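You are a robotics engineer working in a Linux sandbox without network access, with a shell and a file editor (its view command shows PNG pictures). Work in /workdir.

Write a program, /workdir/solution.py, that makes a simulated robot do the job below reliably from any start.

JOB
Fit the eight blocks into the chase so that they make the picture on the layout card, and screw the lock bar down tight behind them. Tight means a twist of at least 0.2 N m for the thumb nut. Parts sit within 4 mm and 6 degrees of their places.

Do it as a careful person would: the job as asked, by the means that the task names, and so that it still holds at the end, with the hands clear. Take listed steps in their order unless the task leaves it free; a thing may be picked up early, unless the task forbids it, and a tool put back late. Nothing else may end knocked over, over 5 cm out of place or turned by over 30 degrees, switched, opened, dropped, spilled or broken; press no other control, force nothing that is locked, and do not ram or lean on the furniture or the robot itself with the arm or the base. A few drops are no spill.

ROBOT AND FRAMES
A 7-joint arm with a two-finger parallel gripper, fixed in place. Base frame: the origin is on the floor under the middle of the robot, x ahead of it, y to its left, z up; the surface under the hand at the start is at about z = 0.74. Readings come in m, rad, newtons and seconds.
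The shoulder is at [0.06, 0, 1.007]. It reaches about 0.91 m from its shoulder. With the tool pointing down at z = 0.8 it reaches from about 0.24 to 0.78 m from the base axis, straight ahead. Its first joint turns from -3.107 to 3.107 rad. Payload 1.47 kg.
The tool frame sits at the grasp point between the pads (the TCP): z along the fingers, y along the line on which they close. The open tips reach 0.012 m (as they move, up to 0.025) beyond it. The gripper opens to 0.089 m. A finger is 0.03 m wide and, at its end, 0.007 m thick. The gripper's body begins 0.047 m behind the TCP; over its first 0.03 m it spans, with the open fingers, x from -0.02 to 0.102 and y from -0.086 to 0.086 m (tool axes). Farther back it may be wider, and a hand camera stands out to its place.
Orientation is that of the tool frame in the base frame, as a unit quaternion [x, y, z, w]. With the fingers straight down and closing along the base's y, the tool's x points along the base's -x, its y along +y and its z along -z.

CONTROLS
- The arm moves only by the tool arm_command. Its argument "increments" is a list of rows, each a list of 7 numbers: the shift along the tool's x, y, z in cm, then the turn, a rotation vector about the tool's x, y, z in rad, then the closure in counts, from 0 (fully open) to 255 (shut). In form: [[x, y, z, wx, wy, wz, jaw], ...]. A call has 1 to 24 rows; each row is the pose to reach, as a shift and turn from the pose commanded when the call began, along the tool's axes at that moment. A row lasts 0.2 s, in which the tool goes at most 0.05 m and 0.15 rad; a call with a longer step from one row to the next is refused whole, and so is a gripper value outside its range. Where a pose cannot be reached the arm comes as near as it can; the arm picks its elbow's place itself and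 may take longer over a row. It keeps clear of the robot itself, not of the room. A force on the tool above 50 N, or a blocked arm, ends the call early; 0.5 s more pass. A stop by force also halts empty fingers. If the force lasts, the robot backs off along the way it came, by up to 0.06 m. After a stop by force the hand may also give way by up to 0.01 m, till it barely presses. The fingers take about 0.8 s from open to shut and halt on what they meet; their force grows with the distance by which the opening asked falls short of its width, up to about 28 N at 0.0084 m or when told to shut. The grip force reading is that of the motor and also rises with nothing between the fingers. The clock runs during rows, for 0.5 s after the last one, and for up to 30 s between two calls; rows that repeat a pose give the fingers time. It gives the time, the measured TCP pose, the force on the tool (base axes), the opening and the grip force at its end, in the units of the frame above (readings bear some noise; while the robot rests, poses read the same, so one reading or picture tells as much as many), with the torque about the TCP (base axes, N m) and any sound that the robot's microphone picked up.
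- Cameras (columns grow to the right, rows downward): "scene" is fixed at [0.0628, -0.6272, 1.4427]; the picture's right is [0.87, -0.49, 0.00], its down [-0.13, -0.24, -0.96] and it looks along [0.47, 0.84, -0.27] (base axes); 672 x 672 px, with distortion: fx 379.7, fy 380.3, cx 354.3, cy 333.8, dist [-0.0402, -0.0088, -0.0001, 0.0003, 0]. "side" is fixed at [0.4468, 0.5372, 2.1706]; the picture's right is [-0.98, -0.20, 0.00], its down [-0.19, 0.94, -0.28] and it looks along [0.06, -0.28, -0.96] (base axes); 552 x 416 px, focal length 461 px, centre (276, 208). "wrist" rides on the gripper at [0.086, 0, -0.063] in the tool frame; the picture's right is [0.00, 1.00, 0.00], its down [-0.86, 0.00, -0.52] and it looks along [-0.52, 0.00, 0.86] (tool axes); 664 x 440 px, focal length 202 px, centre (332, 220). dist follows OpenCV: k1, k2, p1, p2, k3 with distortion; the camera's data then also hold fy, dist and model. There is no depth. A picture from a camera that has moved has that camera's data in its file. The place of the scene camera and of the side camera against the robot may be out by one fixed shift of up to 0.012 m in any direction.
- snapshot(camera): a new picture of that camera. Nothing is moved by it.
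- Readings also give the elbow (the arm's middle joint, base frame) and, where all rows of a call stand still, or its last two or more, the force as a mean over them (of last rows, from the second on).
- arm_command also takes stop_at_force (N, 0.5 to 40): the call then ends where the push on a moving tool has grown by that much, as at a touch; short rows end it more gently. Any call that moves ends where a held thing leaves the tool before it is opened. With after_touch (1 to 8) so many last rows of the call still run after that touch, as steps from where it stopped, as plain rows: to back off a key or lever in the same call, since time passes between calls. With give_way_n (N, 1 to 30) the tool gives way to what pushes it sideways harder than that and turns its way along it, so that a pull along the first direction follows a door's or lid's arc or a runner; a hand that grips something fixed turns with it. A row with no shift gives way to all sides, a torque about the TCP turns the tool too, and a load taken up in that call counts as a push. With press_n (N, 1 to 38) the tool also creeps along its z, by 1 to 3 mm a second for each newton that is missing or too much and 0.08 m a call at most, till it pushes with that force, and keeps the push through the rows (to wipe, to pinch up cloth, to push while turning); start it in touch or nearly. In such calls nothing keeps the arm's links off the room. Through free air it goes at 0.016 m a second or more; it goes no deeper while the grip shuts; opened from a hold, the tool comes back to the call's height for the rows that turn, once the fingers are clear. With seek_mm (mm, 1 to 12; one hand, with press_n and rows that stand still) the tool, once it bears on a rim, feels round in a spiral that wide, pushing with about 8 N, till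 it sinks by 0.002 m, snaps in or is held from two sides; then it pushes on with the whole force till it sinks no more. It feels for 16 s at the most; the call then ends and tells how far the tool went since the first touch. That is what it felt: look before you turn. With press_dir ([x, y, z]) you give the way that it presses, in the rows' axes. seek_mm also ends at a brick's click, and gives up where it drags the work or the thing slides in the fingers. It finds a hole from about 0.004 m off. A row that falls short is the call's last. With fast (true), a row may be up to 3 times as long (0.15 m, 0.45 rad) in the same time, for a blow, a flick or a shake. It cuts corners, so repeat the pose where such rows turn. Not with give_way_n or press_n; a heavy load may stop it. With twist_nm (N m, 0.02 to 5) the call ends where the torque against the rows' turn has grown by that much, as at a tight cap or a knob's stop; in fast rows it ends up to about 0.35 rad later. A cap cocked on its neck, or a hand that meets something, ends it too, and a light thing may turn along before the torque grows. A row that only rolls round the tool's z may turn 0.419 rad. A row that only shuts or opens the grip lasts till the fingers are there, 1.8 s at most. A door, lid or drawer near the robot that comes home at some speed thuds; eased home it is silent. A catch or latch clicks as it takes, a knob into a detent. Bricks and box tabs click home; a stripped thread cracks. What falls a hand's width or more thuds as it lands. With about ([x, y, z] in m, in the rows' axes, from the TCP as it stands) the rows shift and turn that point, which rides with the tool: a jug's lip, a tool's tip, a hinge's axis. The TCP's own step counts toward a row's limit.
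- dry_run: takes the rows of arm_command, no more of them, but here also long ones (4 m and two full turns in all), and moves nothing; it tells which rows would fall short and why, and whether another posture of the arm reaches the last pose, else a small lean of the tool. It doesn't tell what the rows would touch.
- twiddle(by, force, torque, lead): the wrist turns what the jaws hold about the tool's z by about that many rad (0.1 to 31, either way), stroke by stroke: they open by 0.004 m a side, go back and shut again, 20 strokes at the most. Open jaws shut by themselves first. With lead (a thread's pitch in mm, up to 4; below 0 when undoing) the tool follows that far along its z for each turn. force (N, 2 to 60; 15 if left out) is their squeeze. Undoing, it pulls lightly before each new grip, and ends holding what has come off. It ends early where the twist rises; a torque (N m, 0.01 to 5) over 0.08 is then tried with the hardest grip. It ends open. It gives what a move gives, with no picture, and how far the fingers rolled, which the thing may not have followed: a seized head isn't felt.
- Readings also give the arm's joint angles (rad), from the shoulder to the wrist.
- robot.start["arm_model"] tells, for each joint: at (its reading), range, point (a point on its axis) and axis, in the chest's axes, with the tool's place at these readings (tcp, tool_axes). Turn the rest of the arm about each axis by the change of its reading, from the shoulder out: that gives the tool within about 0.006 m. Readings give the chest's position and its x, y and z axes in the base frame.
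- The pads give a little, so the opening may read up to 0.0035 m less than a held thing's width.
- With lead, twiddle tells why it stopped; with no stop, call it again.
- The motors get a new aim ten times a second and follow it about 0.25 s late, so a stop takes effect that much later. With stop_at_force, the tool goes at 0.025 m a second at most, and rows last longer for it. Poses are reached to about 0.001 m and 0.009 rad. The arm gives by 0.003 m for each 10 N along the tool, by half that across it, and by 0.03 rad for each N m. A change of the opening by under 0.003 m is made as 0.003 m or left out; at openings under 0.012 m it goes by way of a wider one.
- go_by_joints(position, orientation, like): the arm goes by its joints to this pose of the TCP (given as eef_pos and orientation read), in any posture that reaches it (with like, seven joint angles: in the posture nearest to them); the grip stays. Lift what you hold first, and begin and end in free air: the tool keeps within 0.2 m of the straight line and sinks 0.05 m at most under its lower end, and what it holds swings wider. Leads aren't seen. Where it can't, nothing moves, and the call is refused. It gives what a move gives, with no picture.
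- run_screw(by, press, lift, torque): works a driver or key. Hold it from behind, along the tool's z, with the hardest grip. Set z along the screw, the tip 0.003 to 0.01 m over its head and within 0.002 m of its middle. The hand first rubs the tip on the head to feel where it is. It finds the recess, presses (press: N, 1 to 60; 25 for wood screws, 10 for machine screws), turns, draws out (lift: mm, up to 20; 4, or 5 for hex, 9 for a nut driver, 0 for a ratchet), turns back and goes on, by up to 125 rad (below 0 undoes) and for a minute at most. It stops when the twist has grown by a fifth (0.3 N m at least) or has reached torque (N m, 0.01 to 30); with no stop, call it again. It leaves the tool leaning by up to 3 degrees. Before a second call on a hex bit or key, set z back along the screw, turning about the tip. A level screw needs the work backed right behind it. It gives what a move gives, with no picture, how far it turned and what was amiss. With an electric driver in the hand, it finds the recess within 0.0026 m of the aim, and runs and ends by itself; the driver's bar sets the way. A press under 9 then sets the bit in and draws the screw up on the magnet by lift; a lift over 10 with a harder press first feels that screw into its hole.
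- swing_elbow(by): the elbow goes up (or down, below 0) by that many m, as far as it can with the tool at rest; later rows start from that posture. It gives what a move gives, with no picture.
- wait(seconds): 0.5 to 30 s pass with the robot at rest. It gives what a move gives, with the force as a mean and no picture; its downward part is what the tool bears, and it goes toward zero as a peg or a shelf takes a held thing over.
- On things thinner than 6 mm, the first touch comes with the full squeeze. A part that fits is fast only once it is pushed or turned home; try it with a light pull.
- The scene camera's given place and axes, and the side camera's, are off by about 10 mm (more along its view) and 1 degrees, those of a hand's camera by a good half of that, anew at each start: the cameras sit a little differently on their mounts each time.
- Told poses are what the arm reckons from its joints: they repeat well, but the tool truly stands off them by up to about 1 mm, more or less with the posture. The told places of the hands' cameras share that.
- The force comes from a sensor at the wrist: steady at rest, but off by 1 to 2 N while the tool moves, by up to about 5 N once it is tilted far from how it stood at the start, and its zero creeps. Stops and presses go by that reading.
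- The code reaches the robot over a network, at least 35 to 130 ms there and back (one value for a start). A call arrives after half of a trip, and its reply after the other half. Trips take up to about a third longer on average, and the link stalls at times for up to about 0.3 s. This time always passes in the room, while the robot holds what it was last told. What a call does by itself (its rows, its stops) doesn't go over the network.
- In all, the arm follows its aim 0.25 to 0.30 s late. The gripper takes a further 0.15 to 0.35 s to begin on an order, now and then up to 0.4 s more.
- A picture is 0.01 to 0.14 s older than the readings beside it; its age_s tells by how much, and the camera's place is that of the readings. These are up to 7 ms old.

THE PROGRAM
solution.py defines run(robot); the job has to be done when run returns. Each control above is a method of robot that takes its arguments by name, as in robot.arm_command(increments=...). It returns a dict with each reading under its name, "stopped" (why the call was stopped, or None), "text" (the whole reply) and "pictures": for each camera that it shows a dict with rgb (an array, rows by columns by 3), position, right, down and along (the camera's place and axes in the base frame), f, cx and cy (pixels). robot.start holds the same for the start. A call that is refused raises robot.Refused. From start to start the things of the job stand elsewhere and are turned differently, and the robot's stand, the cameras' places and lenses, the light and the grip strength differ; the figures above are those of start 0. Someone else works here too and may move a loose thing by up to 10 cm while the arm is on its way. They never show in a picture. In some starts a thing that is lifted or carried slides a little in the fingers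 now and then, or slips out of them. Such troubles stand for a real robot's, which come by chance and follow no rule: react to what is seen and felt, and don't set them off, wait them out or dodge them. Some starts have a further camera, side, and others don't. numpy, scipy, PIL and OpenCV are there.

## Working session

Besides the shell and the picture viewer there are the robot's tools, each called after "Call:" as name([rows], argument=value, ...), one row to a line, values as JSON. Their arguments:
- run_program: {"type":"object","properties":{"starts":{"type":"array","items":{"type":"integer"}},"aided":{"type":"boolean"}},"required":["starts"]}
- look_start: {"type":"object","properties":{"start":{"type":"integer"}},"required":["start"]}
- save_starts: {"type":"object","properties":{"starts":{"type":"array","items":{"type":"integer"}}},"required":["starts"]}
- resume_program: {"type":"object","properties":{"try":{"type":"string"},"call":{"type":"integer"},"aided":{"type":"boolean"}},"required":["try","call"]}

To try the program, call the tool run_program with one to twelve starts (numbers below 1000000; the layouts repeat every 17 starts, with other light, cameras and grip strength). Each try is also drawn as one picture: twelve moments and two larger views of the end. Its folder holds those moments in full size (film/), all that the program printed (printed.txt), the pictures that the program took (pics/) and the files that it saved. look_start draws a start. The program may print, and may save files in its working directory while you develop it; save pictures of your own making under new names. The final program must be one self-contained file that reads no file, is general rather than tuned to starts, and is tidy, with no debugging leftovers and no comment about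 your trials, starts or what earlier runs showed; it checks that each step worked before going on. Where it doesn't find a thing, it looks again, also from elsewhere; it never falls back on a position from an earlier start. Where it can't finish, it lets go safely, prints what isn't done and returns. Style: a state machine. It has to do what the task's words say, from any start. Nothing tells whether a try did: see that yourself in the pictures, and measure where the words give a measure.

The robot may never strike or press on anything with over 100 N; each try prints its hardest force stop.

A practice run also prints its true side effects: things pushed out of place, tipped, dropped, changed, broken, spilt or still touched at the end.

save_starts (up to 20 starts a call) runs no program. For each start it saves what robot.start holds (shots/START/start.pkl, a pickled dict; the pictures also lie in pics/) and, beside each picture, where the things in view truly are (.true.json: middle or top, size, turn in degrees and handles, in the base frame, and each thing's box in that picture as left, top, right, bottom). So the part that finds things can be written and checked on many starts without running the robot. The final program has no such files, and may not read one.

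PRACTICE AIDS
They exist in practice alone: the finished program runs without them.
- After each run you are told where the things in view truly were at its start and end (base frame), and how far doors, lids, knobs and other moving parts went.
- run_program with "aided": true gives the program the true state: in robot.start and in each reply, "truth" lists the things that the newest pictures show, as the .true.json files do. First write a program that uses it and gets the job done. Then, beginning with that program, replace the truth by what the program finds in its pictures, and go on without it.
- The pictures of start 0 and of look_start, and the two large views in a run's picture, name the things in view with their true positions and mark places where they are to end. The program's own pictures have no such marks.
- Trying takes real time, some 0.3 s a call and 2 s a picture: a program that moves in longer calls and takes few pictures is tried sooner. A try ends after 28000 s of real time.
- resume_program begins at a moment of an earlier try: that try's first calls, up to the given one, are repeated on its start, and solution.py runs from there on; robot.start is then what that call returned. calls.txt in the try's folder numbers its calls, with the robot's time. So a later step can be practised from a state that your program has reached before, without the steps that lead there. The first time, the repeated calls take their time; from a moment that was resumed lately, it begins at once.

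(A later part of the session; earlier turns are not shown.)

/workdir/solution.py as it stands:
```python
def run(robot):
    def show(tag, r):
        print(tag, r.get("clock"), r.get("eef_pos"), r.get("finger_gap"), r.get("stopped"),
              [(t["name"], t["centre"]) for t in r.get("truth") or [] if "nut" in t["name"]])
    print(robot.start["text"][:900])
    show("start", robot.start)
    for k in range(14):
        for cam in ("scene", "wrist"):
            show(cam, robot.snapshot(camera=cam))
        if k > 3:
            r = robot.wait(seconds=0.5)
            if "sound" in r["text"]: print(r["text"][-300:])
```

```bash
cd /workdir && cp dev/final_v19.py solution.py; head -24 runs/029_start200/printed.txt | cut -c1-300; cat dev/debug.py | head -90; ls dev
```

```text
clock: 641.0
eef_pos: [0.0267, 0.606, 0.8173]
orientation: [0.682, 0.724, 0.069, -0.073]
force: [-0.4, -0.2, -0.4]
moment: [0.05, -0.07, -0.04]
finger_gap: 0.0
gripper_force: 15.3
joint angles: [1.363, 0.532, 0.284, 1.855, -0.25, 0.583, 0.161]
elbow: [0.0851, 0.191, 1.2342]
joints allow a turn about the tool's z of: [3.142, -3.665]
chest position: [-0.0, 0.0, 1.007]
chest axes: [[1.0, 0.0, 0.0], [0.0, 1.0, 0.0], [0.0, 0.0, 1.0]]
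stopped in row 6: the held thing left the tool; the commanded pose is now the measured one
start 641.0 [0.0267, 0.606, 0.8173] 0.0 stopped in row 6: the held thing left the tool; the commanded pose is now the measured one [('thumb nut', [-0.022, 0.535, 0.723]), ('thumb nut', [0.275, 0.751, 0.751])]
scene None None None None [('thumb nut', [-0.024, 0.524, 0.657]), ('thumb nut', [0.275, 0.751, 0.751])]
wrist None None None None [('thumb nut', [-0.028, 0.514, 0.517]), ('thumb nut', [0.275, 0.751, 0.751])]
scene None None None None [('thumb nut', [-0.032, 0.503, 0.346]), ('thumb nut', [0.275, 0.751, 0.751])]
wrist None None None None [('thumb nut', [-0.036, 0.488, 0.127]), ('thumb nut', [0.275, 0.751, 0.751])]
scene None None None None [('thumb nut', [0.016, 0.48, 0.075]), ('thumb nut', [0.275, 0.751, 0.751])]
wrist None None None None [('thumb nut', [0.129, 0.477, 0.166]), ('thumb nut', [0.275, 0.751, 0.751])]
scene None None None None [('thumb nut', [0.219, 0.474, 0.179]), ('thumb nut', [0.275, 0.751, 0.751])]
wrist None None None None [('thumb nut', [0.31, 0.471, 0.144]), ('thumb nut', [0.275, 0.751, 0.751])]
scene None None None None [('thumb nut', [0.401, 0.469, 0.061]), ('thumb nut', [0.275, 0.751, 0.751])]
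wrist None None None None [('thumb nut', [0.469, 0.486, 0.063]), ('thumb nut', [0.275, 0.751, 0.751])]


# ---- development only
import pickle as _pk, time as _tm, traceback as _tb
np.set_printoptions(suppress=True, linewidth=200, precision=1)
_LOG = []; _S = dict(job=None, truth=None, calls=0, state='')
def _mm(pose): return np.round(six_of(pose) * [1e3, 1e3, 1e3, 57.3, 57.3, 57.3], 1)
_out = open('dbg.txt', 'w') if __name__ != 'solution' else None; _print = print
def print(*a):
    _print(*a, file=_out, flush=True)
    if str(a[0]).startswith(('CRASH', 'Done', 'Not done', 'cpu')): _print(*a)
class _Spy:
    def __init__(s, r): s._r = r
    def __getattr__(s, n):
        a = getattr(s._r, n)
        if n in ('start', 'Refused'): return a
        def f(*x, **k):
            o = a(*x, **k); _S['calls'] += 1
            if n == 'snapshot': _S['truth'] = o.get('truth'); _S['pic'] = dict(o['pictures']['wrist']); _S['pic']['rgb'] = cv2.imencode('.jpg', np.uint8(_S['pic']['rgb']), [cv2.IMWRITE_JPEG_QUALITY, 98, cv2.IMWRITE_JPEG_SAMPLING_FACTOR, cv2.IMWRITE_JPEG_SAMPLING_FACTOR_444])[1].ravel()
            j = _S['job']
            if n not in ('snapshot',) and (o.get('stopped') or any(q in k for q in ('stop_at_force', 'press_n', 'twist_nm', 'torque'))):
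                where = ''
                if j.world.chase is not None and j.part is not None:
                    T = rigid(Rotation.from_quat(o['orientation']).as_matrix(), o['eef_pos'])
                    where = _mm(inverse(j.world.chase @ j.part.home) @ T @ (j.hold if j.hold is not None else DOWN))
                    F = np.array(o['force']) @ j.world.chase[:3, :3]
                    st = (o.get('stopped') or '')
                    print(f"    #{_S['calls']} {n[:4]} {where} F{F} gap {o['finger_gap']*1e3:.1f}", 'TWIST%s' % k['twist_nm'] if 'torque grew' in st else 'TOUCH' if 'changed by as much' in st else st[:150])
            return o
        return f
_look = Job.look
def look(s):
    v = _look(s); w = s.world
    _LOG.append(dict(tag=_S['state'], pic=_S['pic'], p=v.tool[:3, 3], R=v.tool[:3, :3], gap=s.arm.gap, q=s.arm.joints, truth=_S['truth'], call=_S['calls'],
                     mount=w.eye.mount, gains=w.eye.gains, chase=w.chase, card=w.card, table=w.table, hold=s.hold, part=s.part and s.part.name, width=s.grip and s.grip.width,
                     poses=[(p.pose, p.fitted) for p in w.parts], tumbled=[p.tumbled for p in w.parts]))
    return v
Job.look = look
_see = Job.see_hold
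def see_hold(s, view):
    h = s.hold; ok = _see(s, view); print('    hold', ok, 'change', _mm(inverse(h) @ s.hold)); return ok
Job.see_hold = see_hold
_solve = Tumble.solve
def solve(s):
    r = _solve(s); t = [(np.round(np.array(t['centre'])*1e3), t.get('tilt', 0)) for t in (_S['truth'] or []) if t['name'] in s.part.name and np.linalg.norm(t['centre'][:2] - r[2][:2, 3]) < .15]
    print('    tumble', s.part.name, 'share %.2f' % r[1], 'tilt %.0f' % np.degrees(tilt_of(r[2])), carry(r[2], (s.part.corners.max(0) + s.part.corners.min(0)) / 2) * 1e3, 'true', *[x for y in t for x in y], 'chase', carry(inverse(s.world.chase), r[2][:3, 3]) * 1e3)
    _LOG[-1].setdefault('finds', []).append((s.part.name, r)); return r
Tumble.solve = solve
def _wrap(name):
    f = getattr(Job, name)
    def g(s):
        _S['state'] = name
        if name not in ('choose',): print(f"[{s.arm.reply['clock']:.0f}s #{_S['calls']} v{len(_LOG)}] {name} {s.part.name if s.part else ''}", (f'w{s.grip.width*1e3:.0f} back{s.grip.set_back*1e3:.0f} aside{int(s.aside)} tumbled{int(s.part.tumbled)} {s.grip.tool[:3,3]*1e3} y{s.grip.tool[:3,1]} lean {s.grip.lean*57.3:.0f} tilt {tilt_of(s.arm.tool@DOWN)*57.3:.0f}' if name == 'grasp' else ''), (f'q {np.round(s.arm.joints,1)}' if name in('grasp','seat_block') else ''))
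        r = f(s)
        if name == 'calibrate': print('    mount', _mm(s.world.eye.mount), 'table %.4f' % s.world.table, 'card', _mm(inverse(s.world.chase) @ s.world.card), 'missing', [p.name for p in s.world.parts if p.pose is None])
        if name == 'inspect' and s.part.pose is not None: print('    offset', _mm(inverse(s.world.chase @ s.part.home) @ s.part.pose))
        return r
    setattr(Job, name, g)
for _n in 'locate calibrate survey choose approach grasp bring seat_block seat_bar start_nut screw_nut inspect push_home set_aside recover finish review hunt reach_nut'.split():
    if hasattr(Job, _n): _wrap(_n)
def run(robot):
    job = Job(_Spy(robot)); _S['job'] = job; t0 = _tm.process_time()
    try: job.run()
    except Exception: print('CRASH', _tb.format_exc())
    finally:
        w = job.world
        print('cpu', round(_tm.process_time() - t0), 'views', len(_LOG))
        if w.chase is not None: print('CHASE', *np.round([*w.chase[:3, 3], yaw_of(w.chase)], 5).tolist())
        _pk.dump(_LOG, open('log.pkl', 'wb'))
base.py
brief.sh
cal_17.pkl
cal_19.pkl
cal_20.pkl
cal_22.pkl
cal_23.pkl
cal_24.pkl
cal_25.pkl
cal_26.pkl
cal_28.pkl
cal_29.pkl
cal_30.pkl
cal_31.pkl
cal_32.pkl
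debug.py
drop.py
drop2.py
drop3.py
e.py
e1.py
e2.py
e3.py
e4.py
e40.py
e41.py
e42.py
e43.py
e44.py
e45.py
e46.py
ed.py
edgepts.npy
fake.py
fin.py
final_v19.py
fitchase.py
fitpic.py
fitpic2.py
fitpic3.py
g1.pkl
geo.py
lib.py
m2.py
m3.py
m4.py
m5.py
m6.py
miss.py
mk.sh
mont.py
mos.npy
o1.txt
o2.txt
poses1.pkl
res.py
sheet.py
src_v16
src_v17
src_v18
src_v19
sum.sh
sw.py
t1.py
t10.py
t11.py
t12.py
t13.py
t14.py
t15.py
t16.py
t2.py
t20.py
t21.py
t22.py
t23.py
t24.py
t3.py
t4.py
t5.py
t6.py
t7.py
t8.py
t9.py
tr.py
x1.py
x2.py
x3.py
```

```bash
cd /workdir && cat src/40_world.py
```

```text
# --------------------------------------------------------------------------- what is where

CARD_MARGIN = 5 * MM
AMPLE = 0.02
HEIGHT_WORTH = np.array([1, 1, 1.5])


class World:
    """Where the chase, the card and the parts are, as far as the pictures have told."""

    def __init__(self):
        self.eye = Eye()
        self.parts = make_parts()
        self.bar = next(part for part in self.parts if part.kind == "bar")
        self.table = TABLE
        self.chase = None
        self.card = None
        self.table_plan = None

    def card_body(self):
        return self.card @ CARD_FACE, CARD_BOXES

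    def part_bodies(self, *left_out):
        return [(part.pose, part.boxes) for part in self.parts
                if part.pose is not None and part not in left_out]

    def loose(self):
        return [part for part in self.parts if not part.fitted]

    def movable(self):
        """The parts that may be taken up: once the lock bar is in, what is fitted stays."""
        return self.loose() if self.bar.fitted else self.parts

    def locked(self):
        return any(part.pose is not None and self.on_stud(part) for part in self.parts)

    def offset_of(self, part):
        """The shift and the turn by which a part lies off its place."""
        return six_of(inverse(self.chase @ part.home) @ part.pose)

    def lag_of(self, part):
        """How far the hindmost corner of a part still has to go toward the closed end."""
        return (carry(nudge(self.offset_of(part)), part.corners) - part.corners)[:, 1].max()

    def in_place(self, part):
        offset = np.abs(self.offset_of(part))
        return offset[:3].max() < 3.3 * MM and offset[3:].max() < 0.06

    def on_stud(self, part):
        x, y, z = np.abs(self.offset_of(part)[:3])
        return part.kind == "nut" and max(x, y, z / 2) < 4 * MM and tilt_of(part.pose) < 0.2

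    def in_chase(self, part):
        if part.pose is None:
            return False
        points = carry(inverse(self.chase) @ part.pose, part.boxes.mean(2))
        return footprint_distance(points, PLATE_BOXES).min() < 0

    def best_view(self, views, pose):
        """The view that shows a spot best."""
        spot = carry(pose, np.c_[disc(np.zeros(2), 0.03, 8), np.full(8, 0.02)])

        def worth(view):
            shown = view.shows(view.project(spot)) & (view.hits(spot, [view.gripper]) > 1)
            sight = view.pose[:3, 3] - pose[:3, 3]
            return shown.mean() ** 4 * sight[2] / np.linalg.norm(sight) ** 3

        return max(views, key=worth)

    # The chase and the card

    def trace_chase(self, view, reaches=(8, 4, 2, 1.5)):
        return fit_marks(view, lambda x: self.chase @ nudge(x), [0.01] * 5 + [0.1], CHASE_MARKS,
                         reaches, backs=self.part_bodies())

    def find_chase(self, views, middle):
        matches = Plan(views, middle, 0.6, self.table + 0.015).matches(CHASE_PATTERN, 2, 4, 60)
        if matches and matches[0][0] > 0.78:
            self.chase = at_height(matches[0][1], self.table + PLATE)
            if not self.calibrate(views, 0.0002):
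                self.chase = None

    def calibrate(self, views, height_spread):
        """Learn the camera's error and the chase's pose together. Tells whether they agree."""
        fits = [self.trace_chase(view) for view in views]
        traces = [fit.trace for fit in fits if fit.agreement > 0.5 and len(fit.trace.points) > 90]
        if not traces:
            return False
        self.chase, miss = calibrate(traces, self.chase, self.eye, height_spread)
        self.table = self.chase[2, 3] - PLATE
        return miss < 0.45

    def find_card(self, views):
        plan = Plan(views, self.chase[:2, 3], 0.65, self.table)
        for score, pose in plan.matches(CARD_PATTERN, 1, 4, 120):
            fits = [self.trace_card(view, pose, (8, 4, 2)) for view in views]
            fit = max(fits, key=lambda one: one.agreement * len(one.trace.points))
            if score > 0.85 and fit.agreement > 0.5:
                self.card, self.table_plan = fit.pose @ inverse(CARD_FACE), plan

    @staticmethod
    def trace_card(view, pose, reaches):
        return fit_marks(view, lambda x: pose @ shift(x[0], x[1], 0, x[2]) @ CARD_FACE,
                         (0.02, 0.02, 0.1), CARD_MARKS, reaches)

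    # The parts

    def surroundings(self, part):
        """What may hide a part's edges. To a block, a wall counts as a neighbour of its height."""
        fixed, others = [(self.chase, CHASE_BOXES), self.card_body()], self.part_bodies(part)
        if part.kind == "nut":
            return dict(own=part.boxes, covers=fixed + others)
        if part.kind == "block":
            others.append((self.chase, WALL_BOXES + mm_boxes(((-1, 1), (-1, 1), (0, 11)))))
        return dict(own=part.boxes, covers=fixed, backs=others)

    def ground_at(self, part, pose):
        """The height at which a part stands level at some place."""
        x, y = carry(inverse(self.chase), pose[:3, 3])[:2]
        on_bar = self.bar.fitted and part.kind == "nut" and y > 5 * CELL
        return self.table + (PLATE + on_bar * BAR_TOP) * (abs(x) < INNER and 0 < y < 0.17)

    def trace_part(self, view, part, pose, slack):
        """Fit a level part that lies within so many metres of a pose."""
        reach = np.clip(slack * view.focal / np.linalg.norm((view.pose - pose)[:3, 3]), 2, 9)
        pose = at_height(pose, self.ground_at(part, pose))
        return fit_level(view, pose, part.marks, (reach, (reach + 1) / 2, 1.5, 1.5),
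                         **self.surroundings(part))

    def search(self, parts, views, middle, half, least_worth):
        """Look for level parts in a square of the table. Gives those that were found."""
        if not parts:
            return []
        plan = Plan(views, middle, half, self.table + BLOCK_TOP, [self.card_body()])
        for pose, boxes in self.part_bodies(*parts):
            plan.blank(pose, boxes)
        found = []
        for part in sorted(parts, key=lambda one: (one.kind == "nut", -len(one.marks))):
            fits = []
            for score, top in plan.matches(part.pattern, 4, turns=1 if part.kind == "nut" else 36):
                if score > 0.5:
                    view = self.best_view(views, top)
                    owner = self.owner(part, [one for one in parts if one not in found], top)
                    fit = self.trace_part(view, owner, self.lowered(view, part, top), 4 * MM)
                    fits.append((score + fit.agreement, owner, fit.pose, top))
            worth, owner, pose, top = max(fits, key=lambda entry: entry[0], default=[0] * 4)
            if worth > least_worth and (owner.pose is None or apart(owner.pose, pose) < 0.13):
                owner.found_at(pose)
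                plan.blank(top, part.boxes)
                found.append(owner)
        return found

    @staticmethod
    def owner(part, sought, pose):
        """Which part a find is: as the nuts look alike, the one that was nearest, or is lost."""
        if part.kind != "nut":
            return part
        return min((one for one in sought if one.kind == "nut"),
                   key=lambda nut: 0.02 if nut.pose is None else apart(nut.pose, pose))

    def lowered(self, view, part, top):
        """The pose of a part whose face was seen along the line of sight to a level pose."""
        ground, camera = self.ground_at(part, top), view.pose[:3, 3]
        share = (ground + part.face - camera[2]) / (top[2, 3] - camera[2])
        return shift(*(camera + share * (top[:3, 3] - camera))[:2], ground, yaw_of(top))

    def in_sight(self, view, part):
        """Whether a view shows enough of a part's place to tell if the part is there."""
        face = np.vstack([points for _, points, _ in part.pattern[:-1]])
        face = carry(part.pose, np.c_[face, np.full(len(face), part.face)])
        covers = [view.gripper] + self.part_bodies(part)
        shown = view.shows(view.project(face)) & (view.hits(face, covers) > 0.98)
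        sight = view.pose[:3, 3] - face.mean(0)
        distance = np.linalg.norm(sight)
        return shown.mean() > 0.6 and distance < 0.26 and sight[2] > 0.45 * distance

    def observe(self, view, left_out=None, forget=True):
        """Bring the places of the parts near the hand up to date. Gives those that were seen."""
        seen = []
        parts = [part for part in self.parts if part is not left_out and not part.tumbled]
        for part in parts:
            if part.pose is not None and self.in_sight(view, part):
                fits = [self.trace_part(view, part, part.pose, slack * MM) for slack in (1.5, 4)]
                fit = max(fits, key=lambda one: one.agreement)
                if fit.agreement > 0.72:
                    part.pose = fit.pose
                    seen.append(part)
                elif forget and not part.fitted:
                    part.lose()
        unseen = [part for part in parts if part not in seen and not part.fitted]
        return seen + self.search(unseen, [view], view.tool[:2, 3], 0.16, 1.5)

    def adopt(self, part, pose, views):
        """Take over a pose that may be any way up; its edges tell whether the part is level.

        A nut that is found over a stud sits on its thread, and is that stud's nut from then on.
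        """
        for nut in self.loose():
            stud = self.chase @ nut.home @ shift(z=THREAD_START)
            if part.kind == nut.kind == "nut" and apart(pose @ shift(z=NUT_TOP / 2), stud) < 5 * MM:
                part.pose, part.trail, part.tumbled = nut.pose, nut.trail, nut.tumbled
                nut.found_at(stud, tumbled=True)
                return
        part.found_at(pose)
        if tilt_of(pose) < 0.07 and abs(pose[2, 3] - self.ground_at(part, pose)) < 2.5 * MM:
            level = shift(*pose[:3, 3], yaw_of(pose))
            fit = self.trace_part(self.best_view(views, pose), part, level, 2 * MM)
            if fit.agreement > 0.72:
                part.pose = fit.pose
                return
        part.tumbled = part.suspect or not self.in_place(part)

    # Room for the hand

    def room(self, tool, gap, left_out=(), cargo=None):
        """How far the hand, and the points of a cargo in its frame, stay from everything."""
        points = hand_points(round(gap / MM))
        points = carry(tool, points if cargo is None else np.vstack([points, cargo]))
        least = min(AMPLE, HEIGHT_WORTH[2] * (points[:, 2].min() - self.table))
        if least < 0:
            return least
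        card, boxes = self.card_body()
        least = min(least, box_distance(carry(inverse(card), points), boxes).min() - CARD_MARGIN)
        for pose, boxes in [(self.chase, CHASE_BOXES)] + self.part_bodies(*left_out):
            if apart(pose, tool) < 0.18 + np.abs(boxes).max():
                local = carry(inverse(pose), points)
                low, high = boxes[..., 0].min(0) - AMPLE, boxes[..., 1].max(0) + AMPLE
                least = box_distance(local[((low < local) & (local < high)).all(1)] * HEIGHT_WORTH,
                                     boxes * HEIGHT_WORTH[:, None]).min(initial=least)
        return least

    def heights(self, spots):
        """The height of what is known to lie at some spots of the table."""
        points = np.c_[spots.reshape(-1, 2), np.full(spots[..., 0].size, self.table)]
        heights = points[:, 2].copy()
        for pose, boxes in [(self.chase, CHASE_BOXES)] + self.part_bodies():
            x, y, _ = carry(inverse(pose), points).T
            for (left, right), (front, back), (_, top) in boxes + [MM, -MM]:
                inside = (left < x) & (x < right) & (front < y) & (y < back) & (tilt_of(pose) < 0.1)
                heights[inside] = np.maximum(heights[inside], pose[2, 3] + top + MM)
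        return heights.reshape(spots.shape[:-1])

    def on_table(self, spots):
        plan = self.table_plan
        cells = np.clip((spots - plan.origin) / plan.STEP, 0, len(plan.table) - 1).astype(int)
        return plan.table[cells[..., 0], cells[..., 1]]
```

```bash
cd /workdir && cat src/30_view.py; cat dev/lib.py dev/ed.py
```

```text
# --------------------------------------------------------------------------- pictures
# A body is a (pose, boxes) pair.

class Eye:
    """What is learnt about the hand camera: its error on the mount and its colour balance."""

    def __init__(self):
        self.mount = np.eye(4)
        self.gains = np.ones(3, np.float32)

    def balance(self, view):
        colours = view.raw[::4, ::4].reshape(-1, 3)
        teal = colours[colours[:, 1:].min(1) > 1.2 * colours[:, 0] + 5]
        if len(teal) > 1000:
            self.gains = np.float32(PAINTS["table"] / np.median(teal, 0))


class View:
    """A picture of the hand camera, with the tool pose and finger gap it was taken at."""

    def __init__(self, picture, tool, gap, eye):
        axes = np.stack([picture["right"], picture["down"], picture["along"]], 1)
        self.told = rigid(Rotation.from_matrix(axes).as_matrix(), picture["position"])
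        self.raw = np.ascontiguousarray(picture["rgb"], np.float32)
        self.focal = picture["f"]
        self.centre = np.array([picture["cx"], picture["cy"]]) - 0.5
        self.size = np.array(self.raw.shape[1::-1])
        self.tool, self.eye = tool, eye
        self.gripper = (tool, np.vstack([finger_boxes(gap), PALM_BOXES[:1]]))

    @property
    def pose(self):
        return self.told @ self.eye.mount

    def project(self, points, pose=None):
        """Pixels of base-frame points; those behind the camera land far outside."""
        local = carry(inverse(self.pose if pose is None else pose), points)
        depth = local[..., 2:]
        pixels = self.centre + self.focal * local[..., :2] / np.maximum(depth, 0.005)
        return np.where(depth > 0.005, pixels, -4000.0)

    def shows(self, pixels):
        return np.all((pixels > 3) & (pixels < self.size - 4), -1)

    def colours(self, pixels):
        grid = np.float32(pixels)
        return self.eye.gains * cv2.remap(self.raw, grid[..., 0], grid[..., 1], cv2.INTER_LINEAR,
                                          borderMode=cv2.BORDER_REPLICATE)

    def hits(self, points, bodies):
        """The share of the way to each point at which the line of sight first meets a body."""
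        first = np.full(len(points), np.inf)
        for pose, boxes in bodies:
            start = carry(inverse(pose), self.pose[:3, 3])
            pace = 1 / (carry(inverse(pose), points) - start + 1e-12)[:, None]
            low, high = (boxes[..., 0] - start) * pace, (boxes[..., 1] - start) * pace
            enter, leave = np.minimum(low, high).max(-1), np.maximum(low, high).min(-1)
            first = np.minimum(first, np.where((enter < leave) & (leave > 0), enter, np.inf).min(1))
        return first

    def open_pixels(self, bodies):
        """Mask of the pixels that neither the gripper nor one of the bodies fills."""
        mask = np.ones(self.raw.shape[:2], np.uint8)
        for pose, boxes in [self.gripper] + bodies:
            for box in boxes:
                pixels = self.project(carry(pose, box_edges(box, 0.02)))
                pixels = pixels[np.abs(pixels).max(1) < 3000]
                if len(pixels):
                    cv2.fillConvexPoly(mask, cv2.convexHull(np.int32(pixels)), 0)
        return cv2.erode(mask, np.ones((5, 5), np.uint8), borderValue=0)


# --------------------------------------------------------------------------- fitting edges

@dataclass
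class Trace:
    """Where the marks of a thing were found in one view."""
    view: View
    points: np.ndarray
    pixels: np.ndarray
    normals: np.ndarray
    rim: np.ndarray
    sought: np.ndarray

    def misses(self, pose, camera=None):
        seen = self.view.project(carry(pose, self.points), camera)
        return np.sum((seen - self.pixels) * self.normals, 1)

    def agreement(self, pose):
        """The share of the marks that lie on their edges; inner marks and rim count alike."""
        distance = np.linalg.norm(carry(pose, self.points) - self.view.pose[:3, 3], axis=1)
        good = np.abs(self.misses(pose)) < 0.55 + 0.4 * MM * self.view.focal / distance
        enough = max(8, len(self.sought) / 8)
        shares = [np.sum(good & (self.rim == rim)) / np.sum(self.sought == rim)
                  for rim in (False, True) if np.sum(self.sought == rim) >= enough]
        return np.mean(shares) if shares else 0.0


def visible_marks(view, pose, marks, own, covers, backs):
    """The marks that a view shows, with their pixels and their outward normals in the picture."""
    camera = view.pose
    marks = marks.copy()
    sight = carry(inverse(pose), camera[:3, 3]) - np.nan_to_num(marks["point"])
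    facing = np.sum(sight * marks["outward"], 1) > 0
    marks["point"][facing, 2] = marks["foot"][facing]
    marks = marks[np.isfinite(marks["point"][:, 2])]
    points = carry(pose, marks["point"])
    pixels = view.project(points)
    along, outward = (view.project(carry(pose, marks["point"] + 1e-4 * marks[way])) - pixels
                      for way in ("along", "outward"))
    normals = along[:, ::-1] * [-1, 1] / (np.linalg.norm(along, axis=1, keepdims=True) + 1e-12)
    normals *= np.sign(np.sum(normals * outward, 1, keepdims=True))
    depth = (points - camera[:3, 3]) @ camera[:3, 2:3]
    aside = 2.5 * depth / view.focal * (normals @ camera[:3, :2].T)
    front = [view.gripper] + covers + backs
    itself = [(pose, own)] if len(own) else []
    keep = (view.shows(pixels) & (view.hits(points - aside, front) > 0.99)
            & (view.hits(points + aside, front) > 0.99)
            & np.where(marks["rim"], np.isinf(view.hits(points + aside, itself + backs)),
                       view.hits(points, itself) > 0.97))
    return marks[keep], pixels[keep], normals[keep]


def trace_marks(view, pose, marks, reach, own=(), covers=(), backs=()):
    """Look across each mark for its edge, up to so many pixels away.

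    Bodies in covers may hide marks; those in backs also spoil a rim that is seen against them.
    """
    marks, pixels, normals = visible_marks(view, pose, marks, own, list(covers), list(backs))
    if not len(marks):
        return Trace(view, marks["point"], pixels, normals, marks["rim"], marks["rim"])
    offsets = np.arange(-reach - 2, reach + 2.01, 0.25)
    across = pixels[:, None] + offsets[None, :, None] * normals[:, None]
    along = normals[:, None, ::-1] * [-1, 1]
    profile = sum(view.colours(across + side * along) for side in (-0.8, 0, 0.8)) / 3
    contrast = profile[:, :4].mean(1) - profile[:, -4:].mean(1)
    contrast /= np.linalg.norm(contrast, axis=1, keepdims=True) + 5
    channel = np.where(marks["channel"].any(1, keepdims=True), marks["channel"], contrast)
    drop = -4 * gaussian_filter1d(np.einsum("nkc,nc->nk", profile, channel), 2.6, order=1)
    best = 8 + np.argmax((drop * np.exp(-0.5 * (offsets / reach) ** 2))[:, 8:-8], 1)
    rows = np.arange(len(best))
    for _ in range(4):
        best += (drop[rows, best + 1] > drop[rows, best]).astype(int)
        best -= (drop[rows, best - 1] > drop[rows, best]).astype(int)
    before, peak, after = drop[rows, best - 1], drop[rows, best], drop[rows, best + 1]
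    vertex = np.clip(0.5 * (before - after) / np.minimum(before - 2 * peak + after, -1e-6), -1, 1)
    found = pixels + (offsets[best] + 0.25 * vertex)[:, None] * normals
    clear = peak > 3.0
    return Trace(view, marks["point"][clear], found[clear], normals[clear], marks["rim"][clear],
                 marks["rim"])


def robust_fit(misses, start, spread, scale):
    """Minimise edge misses in pixels; spread is how far each unknown is expected from 0."""
    x, spread = np.array(start, float), np.asarray(spread, float)
    for _ in range(8):
        miss = misses(x)
        slopes = np.stack([(misses(x + 1e-5 * unit) - miss) / 1e-5 for unit in np.eye(len(x))], 1)
        weight = 1 / (1 + (miss / scale) ** 2) ** 1.5
        step = np.linalg.solve(slopes.T @ (slopes * weight[:, None]) + np.diag(spread ** -2),
                               slopes.T @ (miss * weight) + x / spread ** 2)
        x -= step
        if np.abs(step).max() < 2e-5:
            break
    return x


@dataclass
class Fit:
    pose: np.ndarray
    agreement: float
    trace: Trace


def fit_marks(view, posed, spread, marks, reaches, **bodies):
    """Fit the pose posed(x) of a thing to a view."""
    x = np.zeros(len(spread))
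    for reach in reaches:
        trace = trace_marks(view, posed(x), marks, reach, **bodies)
        if len(trace.points) < 10:
            return Fit(posed(x), 0.0, trace)
        x = robust_fit(lambda y: trace.misses(posed(y)), x, spread, 0.5 * reach)
    return Fit(posed(x), trace.agreement(posed(x)), trace)


def fit_level(view, pose, marks, reaches, spread=0.01, **bodies):
    """Fit a thing that stays level and, but for the arm's own error, at its height."""
    return fit_marks(view, lambda x: pose @ shift(*x), (spread, spread, 0.4 * MM, 20 * spread),
                     marks, reaches, **bodies)


def calibrate(traces, chase, eye, height_spread):
    """Solve for the camera's error on its mount and the chase's pose from several views."""
    def posed(x):
        return chase @ shift(*x[6:10])

    def misses(x):
        mount = nudge(x[:6])
        return np.concatenate([trace.misses(shift(*slack) @ posed(x), trace.view.told @ mount)
                               for trace, slack in zip(traces, x[10:].reshape(-1, 3))])

    spread = [0.01] * 6 + [0.02, 0.02, height_spread, 0.1] + [0.0001] * 3 * len(traces)
    x = np.r_[six_of(eye.mount), np.zeros(len(spread) - 6)]
    for scale in (8, 2, 0.6):
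        x = robust_fit(misses, x, spread, scale)
    eye.mount = nudge(x[:6])
    return posed(x), np.median(np.abs(misses(x)))


# --------------------------------------------------------------------------- finding things

def paint_shares(colours):
    """For each colour, how likely it is each of the paints."""
    def features(rgb):
        total = rgb.sum(-1, keepdims=True) + 30
        return np.concatenate([(rgb + 10) / total / 0.024, np.log(total) / 0.3], -1)

    known = features(np.float32(list(PAINTS.values())))
    odds = features(colours) @ known.T - 0.5 * np.sum(known ** 2, 1)
    odds = np.exp(odds - odds.max(-1, keepdims=True))
    return odds / odds.sum(-1, keepdims=True)


class Plan:
    """A level plane seen from straight above, pieced together from views, as shares of paints."""
    STEP = 2 * MM

    def __init__(self, views, middle, half, z, bodies=()):
        count = int(half / self.STEP)
        self.origin, self.z = np.asarray(middle) - count * self.STEP, z
        x, y = np.meshgrid(*[np.arange(2 * count + 1) * self.STEP] * 2, indexing="ij")
        self.points = np.stack([x + self.origin[0], y + self.origin[1], 0 * x + z], -1)
        colours, best = np.zeros(self.points.shape, np.float32), np.zeros(x.shape)
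        for view in views:
            pixels = np.float32(view.project(self.points))
            sight = view.pose[:3, 3] - self.points
            sharpness = sight[..., 2] / np.linalg.norm(sight, axis=-1) ** 3
            sharpness *= cv2.remap(view.open_pixels(list(bodies)), pixels[..., 0], pixels[..., 1],
                                   cv2.INTER_NEAREST)
            better = sharpness > best
            colours[better], best[better] = view.colours(pixels)[better], sharpness[better]
        self.seen = best > 0
        self.shares = paint_shares(colours) * self.seen[..., None]
        self.table = self.table_top()
        self.shares *= cv2.dilate(self.table, np.ones((9, 9), np.uint8))[..., None]

    def layer(self, paints):
        return self.shares[..., [list(PAINTS).index(paint) for paint in paints]].sum(-1)

    def table_top(self):
        """Mask of the table top, with the things that stand on it."""
        bare = cv2.erode(np.uint8(self.layer(["table"]) > 0.6), np.ones((5, 5), np.uint8))
        mask = np.zeros_like(bare)
        if bare.any():
            cv2.fillConvexPoly(mask, cv2.convexHull(cv2.findNonZero(bare)), 1)
        return mask

    def blank(self, pose, boxes):
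        """Take a known thing out, so that no other is found in its place."""
        near = np.linalg.norm(self.points[..., :2] - pose[:2, 3], axis=-1) < 0.09
        near[near] = footprint_distance(carry(inverse(pose), self.points[near]), boxes) < MM
        self.shares[near] = 0

    def scores(self, layers, pattern, cells, yaw):
        total, height = 0, self.seen.shape[1]
        for layer, (weight, points, _) in zip(layers, pattern):
            offsets = np.rint(points @ shift(yaw=yaw)[:2, :2].T / self.STEP).astype(int)
            index = (cells @ [height, 1])[:, None] + offsets @ [height, 1]
            total = total + weight * layer.take(index, mode="clip").mean(1)
        return total / sum(entry[0] for entry in pattern)

    def matches(self, pattern, count, stride=2, turns=36):
        """The best (score, level pose) pairs for a pattern."""
        layers = [self.layer(paints) for _, _, paints in pattern]
        main = layers[int(np.argmax([weight * ("table" not in paints)
                                     for weight, _, paints in pattern]))]
        size = int(np.linalg.norm(pattern[0][1], axis=1).min() / self.STEP) * 2 + 15
        likely = cv2.blur(main, (size, size)) > 0.06
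        cells = np.argwhere(likely[::stride, ::stride]) * stride
        if not len(cells):
            return []
        yaws = np.arange(turns) * 2 * np.pi / turns
        scores = np.array([self.scores(layers, pattern, cells, yaw) for yaw in yaws])
        found = []
        for _ in range(count):
            turn, cell = np.unravel_index(np.argmax(scores), scores.shape)
            scores[np.ix_(np.abs(wrap(yaws - yaws[turn])) < 0.6,
                          np.abs(cells - cells[cell]).max(1) < 4 * stride)] = 0
            near = cells[cell] + lattice((-stride, stride), (-stride, stride), 1).astype(int)
            tried = yaws[turn] + np.linspace(-1, 1, 7) * 2 * np.pi / turns
            close = np.array([self.scores(layers, pattern, near, yaw) for yaw in tried])
            turn, cell = np.unravel_index(np.argmax(close), close.shape)
            found.append((close.max(), shift(*self.origin + near[cell] * self.STEP, self.z,
                                             tried[turn])))
        return sorted(found, key=lambda match: -match[0])
import glob,pickle,sys,os,time
exec(compile(''.join(open(f).read() for f in sorted(glob.glob('/workdir/src/*.py'))),'/workdir/build.py','exec'))
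open('/workdir/build.py','w').write(''.join(open(f).read() for f in sorted(glob.glob('/workdir/src/*.py'))))
np.set_printoptions(suppress=True,linewidth=180,precision=3)
def old_views(run,eye):
    L=pickle.load(open(f'/workdir/runs/{run}/log.pkl','rb'));out=[]
    for l in L:
        v=View(l['pic'],rigid(l['R'],l['p']),l['gap'],eye);v.tag=l['tag'];v.truth=l['truth'];v.q=l['q'];out.append(v)
    return out
def eye1():
    e=Eye();g=pickle.load(open('/workdir/dev/g1.pkl','rb'));e.mount=nudge([g['c%d'%i] for i in range(6)]);return e
def grid(ims,cols):
    ims=list(ims)
    while len(ims)%cols: ims.append(ims[0]*0)
    return np.vstack([np.hstack(ims[i:i+cols]) for i in range(0,len(ims),cols)])
def save(name,rgb): cv2.imwrite('/workdir/view/'+name,np.uint8(np.clip(rgb,0,255))[:,:,::-1])
def truth_pose(t):
    p=shift(*t['centre'][:2],t['foot_top_z'][0],np.radians(t['yaw']))
    return p@shift(0,0.005) if t['name']=='lock bar' else p
def all_truth(V):
    T={}
    for v in V:
        for t in v.truth: T[(t['name'],round(t['centre'][0],2),round(t['centre'][1],2))]=t
    return list(T.values())
RUNS=[os.path.basename(r) for r in sorted(glob.glob('/workdir/runs/00[78]_*'))]
def crop(v,P,half=40,s=5,fit=None):
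    c=np.round(v.project(np.array([P]))[0]);M=np.float32([[s,0,-(c[0]-half)*s],[0,s,-(c[1]-half)*s]])
    im=cv2.warpAffine(v.raw,M,(2*half*s,2*half*s),flags=cv2.INTER_CUBIC)
    if fit is not None and len(fit.trace.points):
        t=fit.trace;m=t.misses(fit.pose)
        for u,p,mm in zip(t.pixels,v.project(carry(fit.pose,t.points)),m):
            cv2.circle(im,tuple(np.int32((u-c+half)*s)),1,(0,255,0) if abs(mm)<.8 else (255,0,0),-1)
            if abs(mm)>=.8: cv2.circle(im,tuple(np.int32((p-c+half)*s)),1,(255,255,255),-1)
        cv2.putText(im,f'{fit.agreement:.2f}',(4,16),0,.6,(255,255,255),2)
    return im
def load(run):
    """list of (view, world, log entry)"""
    out=[]
    for l in pickle.load(open(f'/workdir/runs/{run}/log.pkl','rb')):
        w=World.__new__(World);w.__dict__.update(_W.__dict__);w.eye=Eye();w.parts=[replace(p,pose=a,fitted=b) for p,(a,b) in zip(_W.parts,l['poses'])]
        w.eye.mount,w.eye.gains,w.chase,w.card,w.table=l['mount'],l['gains'],l['chase'],l['card'],l['table']
        w.table_plan=l.get('plan') or (out[-1].w.table_plan if out else None)
        pic=dict(l['pic'])
        if pic['rgb'].ndim==1: pic['rgb']=cv2.imdecode(pic['rgb'],1)
        v=View(pic,rigid(l['R'],l['p']),l['gap'],w.eye);v.tag=l['tag'];v.truth=l['truth'];v.l=l;v.w=w
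        v.part=next((p for p in w.parts if p.name==l['part']),None);out.append(v)
    return out
_W=World()
def mm(pose): return np.round(six_of(pose)*[1e3,1e3,1e3,57.3,57.3,57.3],1)
def sub(p,a,b,cnt=1):
    s=open(p).read(); assert a in s,(p,a); open(p,'w').write(s.replace(a,b,cnt))
def cut(p,a,b,new=''):
    s=open(p).read(); i=s.index(a); j=s.index(b,i) if b else len(s); open(p,'w').write(s[:i]+new+s[j:])
import glob
H,T,V,W,A,P,J=[glob.glob('/workdir/src/%d_*.py'%n)[0] for n in (10,20,30,40,50,60,70)];D='/workdir/dev/debug.py'
```

```bash
cd /workdir && ls runs | sed 's/_.*//' | uniq -c | tail -22 | paste - - - - - -; grep -h -B3 -A7 "nut slipped" runs/02[0-7]_*/dbg.txt | cut -c1-190 | head -150
```

```text
     10 008	      1 009	      1 010	      1 011	      1 012	      1 013
      1 014	      3 015	      8 016	      2 017	      1 018	      4 019
      4 020	      8 021	      9 022	     12 023	      4 024	      3 025
      2 026	     12 027	     12 028	      1 029		
    #270 arm_ [-350.9 -121.7   11.2   -0.2    0.4  142.2] F[ 0.5 -0.5  0.1] gap 39.1 
[387s #275 v49] bring left thumb nut  
    DROP
Trouble: the left thumb nut slipped out of the fingers
[395s #280 v49] recover left thumb nut  
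[397s #282 v49] hunt left thumb nut  
    tumble left thumb nut share 0.75 tilt 69 [206.7 661.2 751.5] true [170. 664. 751.] 0 [207. 661. 751.] 70 chase [-272.9  214.    -2.9]
[423s #300 v53] approach right thumb nut  
[442s #305 v54] grasp right thumb nut w26 back0 aside1 tumbled0 [ 0.  0. 33.] y[ 0.3 -1.   0. ] lean -0 tilt 0 q [ 1.4  0.9 -0.1  1.2  0.1  1.1  1.1]
    #307 arm_ [-339.8   26.9   10.4    0.1   -0.2   57.8] F[ 0.5 -0.4  0. ] gap 39.6 
[458s #322 v56] set_aside right thumb nut  
--
[469s #328 v57] approach left thumb nut  
[473s #331 v58] grasp left thumb nut w25 back0 aside1 tumbled1 [15.  -5.5 29.7] y[-0.3 -0.9  0. ] lean 45 tilt 24 q [ 1.3  0.6  0.1  1.9 -0.1  0.3  0.2]
    #333 arm_ [-218.    41.7   10.8   25.3  -12.7  114.5] F[-0.1 -0.3  0.1] gap 38.9 
Trouble: the left thumb nut slipped out of the fingers
[481s #336 v58] recover left thumb nut  
    #337 arm_ [-229.    60.1   30.    65.1  -54.8  115.6] F[-0.1 -0.6 -0.2] gap 0.0 stopped in row 1: the held thing left the tool; the commanded pose is now the measured one
[483s #338 v58] hunt left thumb nut  
    tumble left thumb nut share 0.91 tilt 176 [204.6 729.3 752.5] true chase [-316.9  250.9   13.7]
[509s #356 v62] approach left thumb nut  
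[515s #361 v63] grasp left thumb nut w15 back0 aside1 tumbled1 [ -0.9  -1.5 -19.2] y[ 0.9 -0.5  0. ] lean -150 tilt 31 q [1.2 0.9 0.1 1.3 0.6 0.8 1.6]
    #363 arm_ [-271.1   96.1   21.4    3.2   31.2    1.3] F[ 0.3 -0.6  0.4] gap 29.7 
--
[595s #416 v69] grasp left thumb nut w15 back0 aside1 tumbled1 [ -7.5   0.  -19.2] y[-0. -1.  0.] lean -135 tilt 45 q [ 1.8  0.9 -0.1  1.2 -0.7  1.4 -1. ]
    #418 arm_ [-243.1  -21.5   21.5   56.3   17.8 -136.4] F[ 0.1 -0.2 -0.1] gap 29.7 
    #421 arm_ [-236.7  -16.8   36.2 -171.9  -52.7    0.1] F[ 0.4 -0.4 -0.2] gap 0.0 stopped in row 5: the held thing left the tool; the commanded pose is now the measured one
Trouble: the left thumb nut slipped out of the fingers
[604s #421 v69] recover left thumb nut  
[606s #423 v69] hunt left thumb nut  
    tumble left thumb nut share 0.82 tilt 180 [146.7 614.  752.9] true [255. 588. 751.] 0 [147. 614. 751.] 180 chase [-277.8  128.6   14.2]
[633s #445 v73] approach left thumb nut  
[640s #450 v74] grasp left thumb nut w15 back0 aside1 tumbled1 [  3.8  -6.5 -19.2] y[0.9 0.5 0. ] lean -135 tilt 45 q [ 1.3  0.5 -0.2  1.9  1.3  0.8  1. ]
    #452 arm_ [-227.   -24.4   21.6    0.3   45.    -0.1] F[ 0.4 -0.4  0.2] gap 29.2 
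[650s #455 v74] set_aside left thumb nut  
--
    #541 arm_ [-223.2  -21.9   10.7   -0.1   -0.2 -149. ] F[ 0.8 -0.4  0.3] gap 39.6 
[799s #547 v90] bring left thumb nut  
    DROP
Trouble: the left thumb nut slipped out of the fingers
[809s #552 v90] recover left thumb nut  
[811s #554 v90] hunt left thumb nut  
    tumble left thumb nut share 0.68 tilt 92 [316.1 563.7 752.9] true [264. 598. 751.] 0 [316. 563. 753.] 90 chase [-128.6  220.6    3. ]
[838s #572 v94] approach left thumb nut  
[848s #576 v95] grasp left thumb nut w25 back0 aside1 tumbled1 [ 17.1 -14.4  27.6] y[-0.6 -0.8  0. ] lean 45 tilt 48 q [-0.1  1.   1.3  2.2  1.2 -0.3 -2. ]
    #578 arm_ [-63.8  47.2  11.2  56.2 -13.4 114.9] F[ 0.3 -0.7  0.2] gap 38.9 
[859s #583 v95] set_aside left thumb nut  
--
    #611 arm_ [-110.8  -24.1   10.8    0.1    0.2  179.6] F[ 0.6 -0.2  1. ] gap 39.1 
[907s #616 v100] bring left thumb nut  
    DROP
Trouble: the left thumb nut slipped out of the fingers
[913s #621 v100] recover left thumb nut  
[915s #623 v100] hunt left thumb nut  
    tumble left thumb nut share 0.59 tilt 70 [212.3 518.5 752. ] true [264. 598. 751.] 0 [212. 518. 751.] 71 chase [-172.9  100.4   -2.2]
[946s #646 v104] approach left thumb nut  
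[952s #649 v105] grasp left thumb nut w25 back0 aside1 tumbled1 [ -7.8 -13.6  26.3] y[ 0.9 -0.5  0. ] lean -60 tilt 10 q [1.2 0.4 0.  1.9 0.2 0.8 1.2]
    #651 arm_ [-112.3  -42.3    9.1   -0.9   10.5   35.6] F[ 1.  -0.2  0.6] gap 38.4 
[960s #654 v105] set_aside left thumb nut  
--
    #870 arm_ [-226.9   45.8   10.8   -0.3    0.   123.2] F[ 0.8 -0.8  0.5] gap 39.6 
[1297s #880 v120] bring right thumb nut  
    DROP
Trouble: the right thumb nut slipped out of the fingers
[1304s #885 v120] recover right thumb nut  
[1305s #887 v120] hunt right thumb nut  
    tumble right thumb nut share 0.62 tilt 73 [268.9 625.3 751.4] true [269. 625. 751.] 70 chase [-191.3  214.    -2.2]
[1340s #917 v124] approach right thumb nut  
[1356s #924 v125] grasp right thumb nut w25 back0 aside1 tumbled1 [  2.7 -15.3  17.9] y[1.  0.2 0. ] lean -75 tilt 3 q [ 1.2  0.8  0.1  1.4 -0.1  0.9 -0.2]
    #926 arm_ [-243.7   70.1    5.8    1.3   -3.5  129.6] F[ 0.9 -0.8  0.5] gap 38.4 
[1365s #929 v125] set_aside right thumb nut  
--
[1566s #1069 v148] grasp left thumb nut w25 back0 aside1 tumbled1 [ 2.4 13.6  4.2] y[-1.   0.2  0. ] lean -135 tilt 26 q [ 1.   0.6 -0.1  1.6  0.5  1.3  0.8]
    #1071 arm_ [ 7.   4.9 35.2 -8.8 25.  33.8] F[ 1.8 -0.6  1.1] gap 38.4 
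    #1074 arm_ [ -4.   -2.5  67.8  91.7 143.1  25.9] F[ 2.  -0.3  1.1] gap 0.0 stopped in row 5: the held thing left the tool; the commanded pose is now the measured one
Trouble: the left thumb nut slipped out of the fingers
[1574s #1074 v148] recover left thumb nut  
[1576s #1076 v148] hunt left thumb nut  
    tumble left thumb nut share 0.44 tilt 1 [330.3 467.7 774.9] true [330. 468. 773.] 0 chase [-44.3 152.8  13.2]
[1607s #1103 v152] review left thumb nut  
[1630s #1116 v154] approach lock bar  
[1639s #1120 v155] grasp lock bar w12 back0 aside0 tumbled0 [-2.  0. 44.] y[-0. -1.  0.] lean -0 tilt 0 q [ 1.3  0.4 -0.3  2.   0.2  0.8  1.6]
    #1122 arm_ [-1.3  0.1 43.6  0.1  0.1 -0. ] F[ 1.5 -1.4  0.4] gap 26.5 
--
    #319 arm_ [-481.8   -7.1   10.2   -0.2    0.2  131.6] F[-0.  -0.5 -0.8] gap 39.8 
[372s #330 v43] bring left thumb nut  
    DROP
Trouble: the left thumb nut slipped out of the fingers
[378s #335 v43] recover left thumb nut  
[379s #337 v43] hunt left thumb nut  
    tumble left thumb nut share 0.83 tilt 177 [592.7 314.8 753.8] true chase [-506.4  151.8   14.4]
[404s #357 v47] approach left thumb nut  
[419s #366 v48] grasp left thumb nut w15 back0 aside1 tumbled1 [  3.8  -6.5 -19.2] y[0.9 0.5 0. ] lean -135 tilt 42 q [ 0.7  0.6  0.2  1.8 -1.1  1.  -1. ]
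    #368 arm_ [-465.    -7.3   22.4   42.7   26.2 -111.9] F[-1.  -1.2 -0.8] gap 29.3 
[427s #371 v48] set_aside left thumb nut  
--
    #417 arm_ [-477.6  -21.6   12.4   15.8  -46.    14.2] F[-0.7 -1.2 -1.6] gap 38.6 
[489s #420 v54] set_aside left thumb nut  
    #422 arm_ [-462.4   -8.5   31.9   30.8  -69.3   75.8] F[-0.6 -0.8 -1.6] gap 0.0 stopped in row 13: the held thing left the tool; the commanded pose is now the measured one
Trouble: the left thumb nut slipped out of the fingers
[493s #422 v54] recover left thumb nut  
[495s #424 v54] hunt left thumb nut  
    tumble left thumb nut share -0.86 tilt 78 [555.7 321.5 752.5] true chase [-519.8  115.9   -0.8]
[527s #452 v58] survey left thumb nut  
[542s #462 v60] review left thumb nut  
[548s #465 v61] approach left thumb nut  
[559s #473 v62] hunt left thumb nut  
--
[608s #519 v67] grasp left thumb nut w25 back0 aside1 tumbled1 [-15.1  12.7  25.2] y[-0.6 -0.8  0. ] lean -60 tilt 34 q [ 0.5  0.6  0.7  1.8 -0.7  1.4 -0.2]
    #521 arm_ [-440.1 -255.1    9.8   48.1    8.6 -160.4] F[-0.2 -0.7 -1.4] gap 39.4 
    #524 arm_ [-415.1 -248.1   37.   108.   -23.8  -94. ] F[-0.3 -0.4 -1.6] gap 0.0 stopped in row 6: the held thing left the tool; the commanded pose is now the measured one
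Trouble: the left thumb nut slipped out of the fingers
[616s #524 v67] recover left thumb nut  
[618s #526 v67] hunt left thumb nut  
    tumble left thumb nut share 0.63 tilt 71 [356.7 230.4 752.7] true [357. 230. 751.] 70 chase [-402.5  -79.2   -2. ]
[652s #556 v71] approach left thumb nut  
[658s #560 v72] grasp left thumb nut w25 back0 aside1 tumbled1 [-2.7 15.4 26.3] y[-1.  -0.2  0. ] lean -60 tilt 13 q [-0.3  0.1  0.8  2.4  0.2  0.8  1.5]
    #562 arm_ [-344.7 -218.8    9.7  -11.2    7.4   33.9] F[ 0.2  0.  -0.8] gap 38.2 
[666s #565 v72] set_aside left thumb nut  
--
    #591 arm_ [-350.1 -222.4   10.1    0.1   -0.1   90.5] F[-0.   0.1 -0.6] gap 39.8 
[717s #606 v77] bring left thumb nut  
    DROP
Trouble: the left thumb nut slipped out of the fingers
[725s #611 v77] recover left thumb nut  
[727s #613 v77] hunt left thumb nut  
    tumble left thumb nut share 0.64 tilt 90 [543.1 -61.7 754.3] true [ 575. -173.  751.] 0 [543. -62. 753.] 90 chase [-138.4  150.5    3.5]
[753s #637 v81] approach left thumb nut  
[765s #645 v82] grasp left thumb nut w23 back0 aside1 tumbled1 [-12.3 -20.8  11.5] y[0. 0. 1.] lean 45 tilt 6 q [-0.1  0.3 -0.1  2.1  0.   0.9  0.1]
    #647 arm_ [-83.4  -8.4  14.6  -4.1   4.6  79.4] F[ 0.1  0.1 -0.7] gap 37.1 
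[772s #650 v82] set_aside left thumb nut  
--
    #732 arm_ [-101.7   51.6   10.6   -0.2   -0.    67.3] F[ 0.3 -0.1 -0.6] gap 39.8 
[881s #739 v93] bring left thumb nut  
    DROP
Trouble: the left thumb nut slipped out of the fingers
[888s #744 v93] recover left thumb nut  
[889s #746 v93] hunt left thumb nut  
    tumble left thumb nut share 0.63 tilt 73 [619.2  15.7 752.2] true [619.  15. 751.] 71 chase [-223.7  211.1   -2. ]
[920s #778 v97] approach left thumb nut  
[934s #785 v98] grasp left thumb nut w25 back0 aside1 tumbled1 [-8.4 14.5 30.4] y[-0.9 -0.5  0. ] lean -60 tilt 13 q [ 0.   0.5 -0.1  1.8  0.3  0.9  1.1]
    #787 arm_ [-156.8   64.8   11.1   -0.8   12.9   17.5] F[ 0.3 -0.3 -0.1] gap 38.2 
[942s #790 v98] set_aside left thumb nut  
--
    #1006 arm_ [-64.3  40.6  11.   -0.1   0.1  90.1] F[ 0.5 -0.2 -0.2] gap 39.4 
[1236s #1011 v108] bring right thumb nut  
    DROP
Trouble: the right thumb nut slipped out of the fingers
[1241s #1016 v108] recover right thumb nut  
[1243s #1018 v108] hunt right thumb nut  
```

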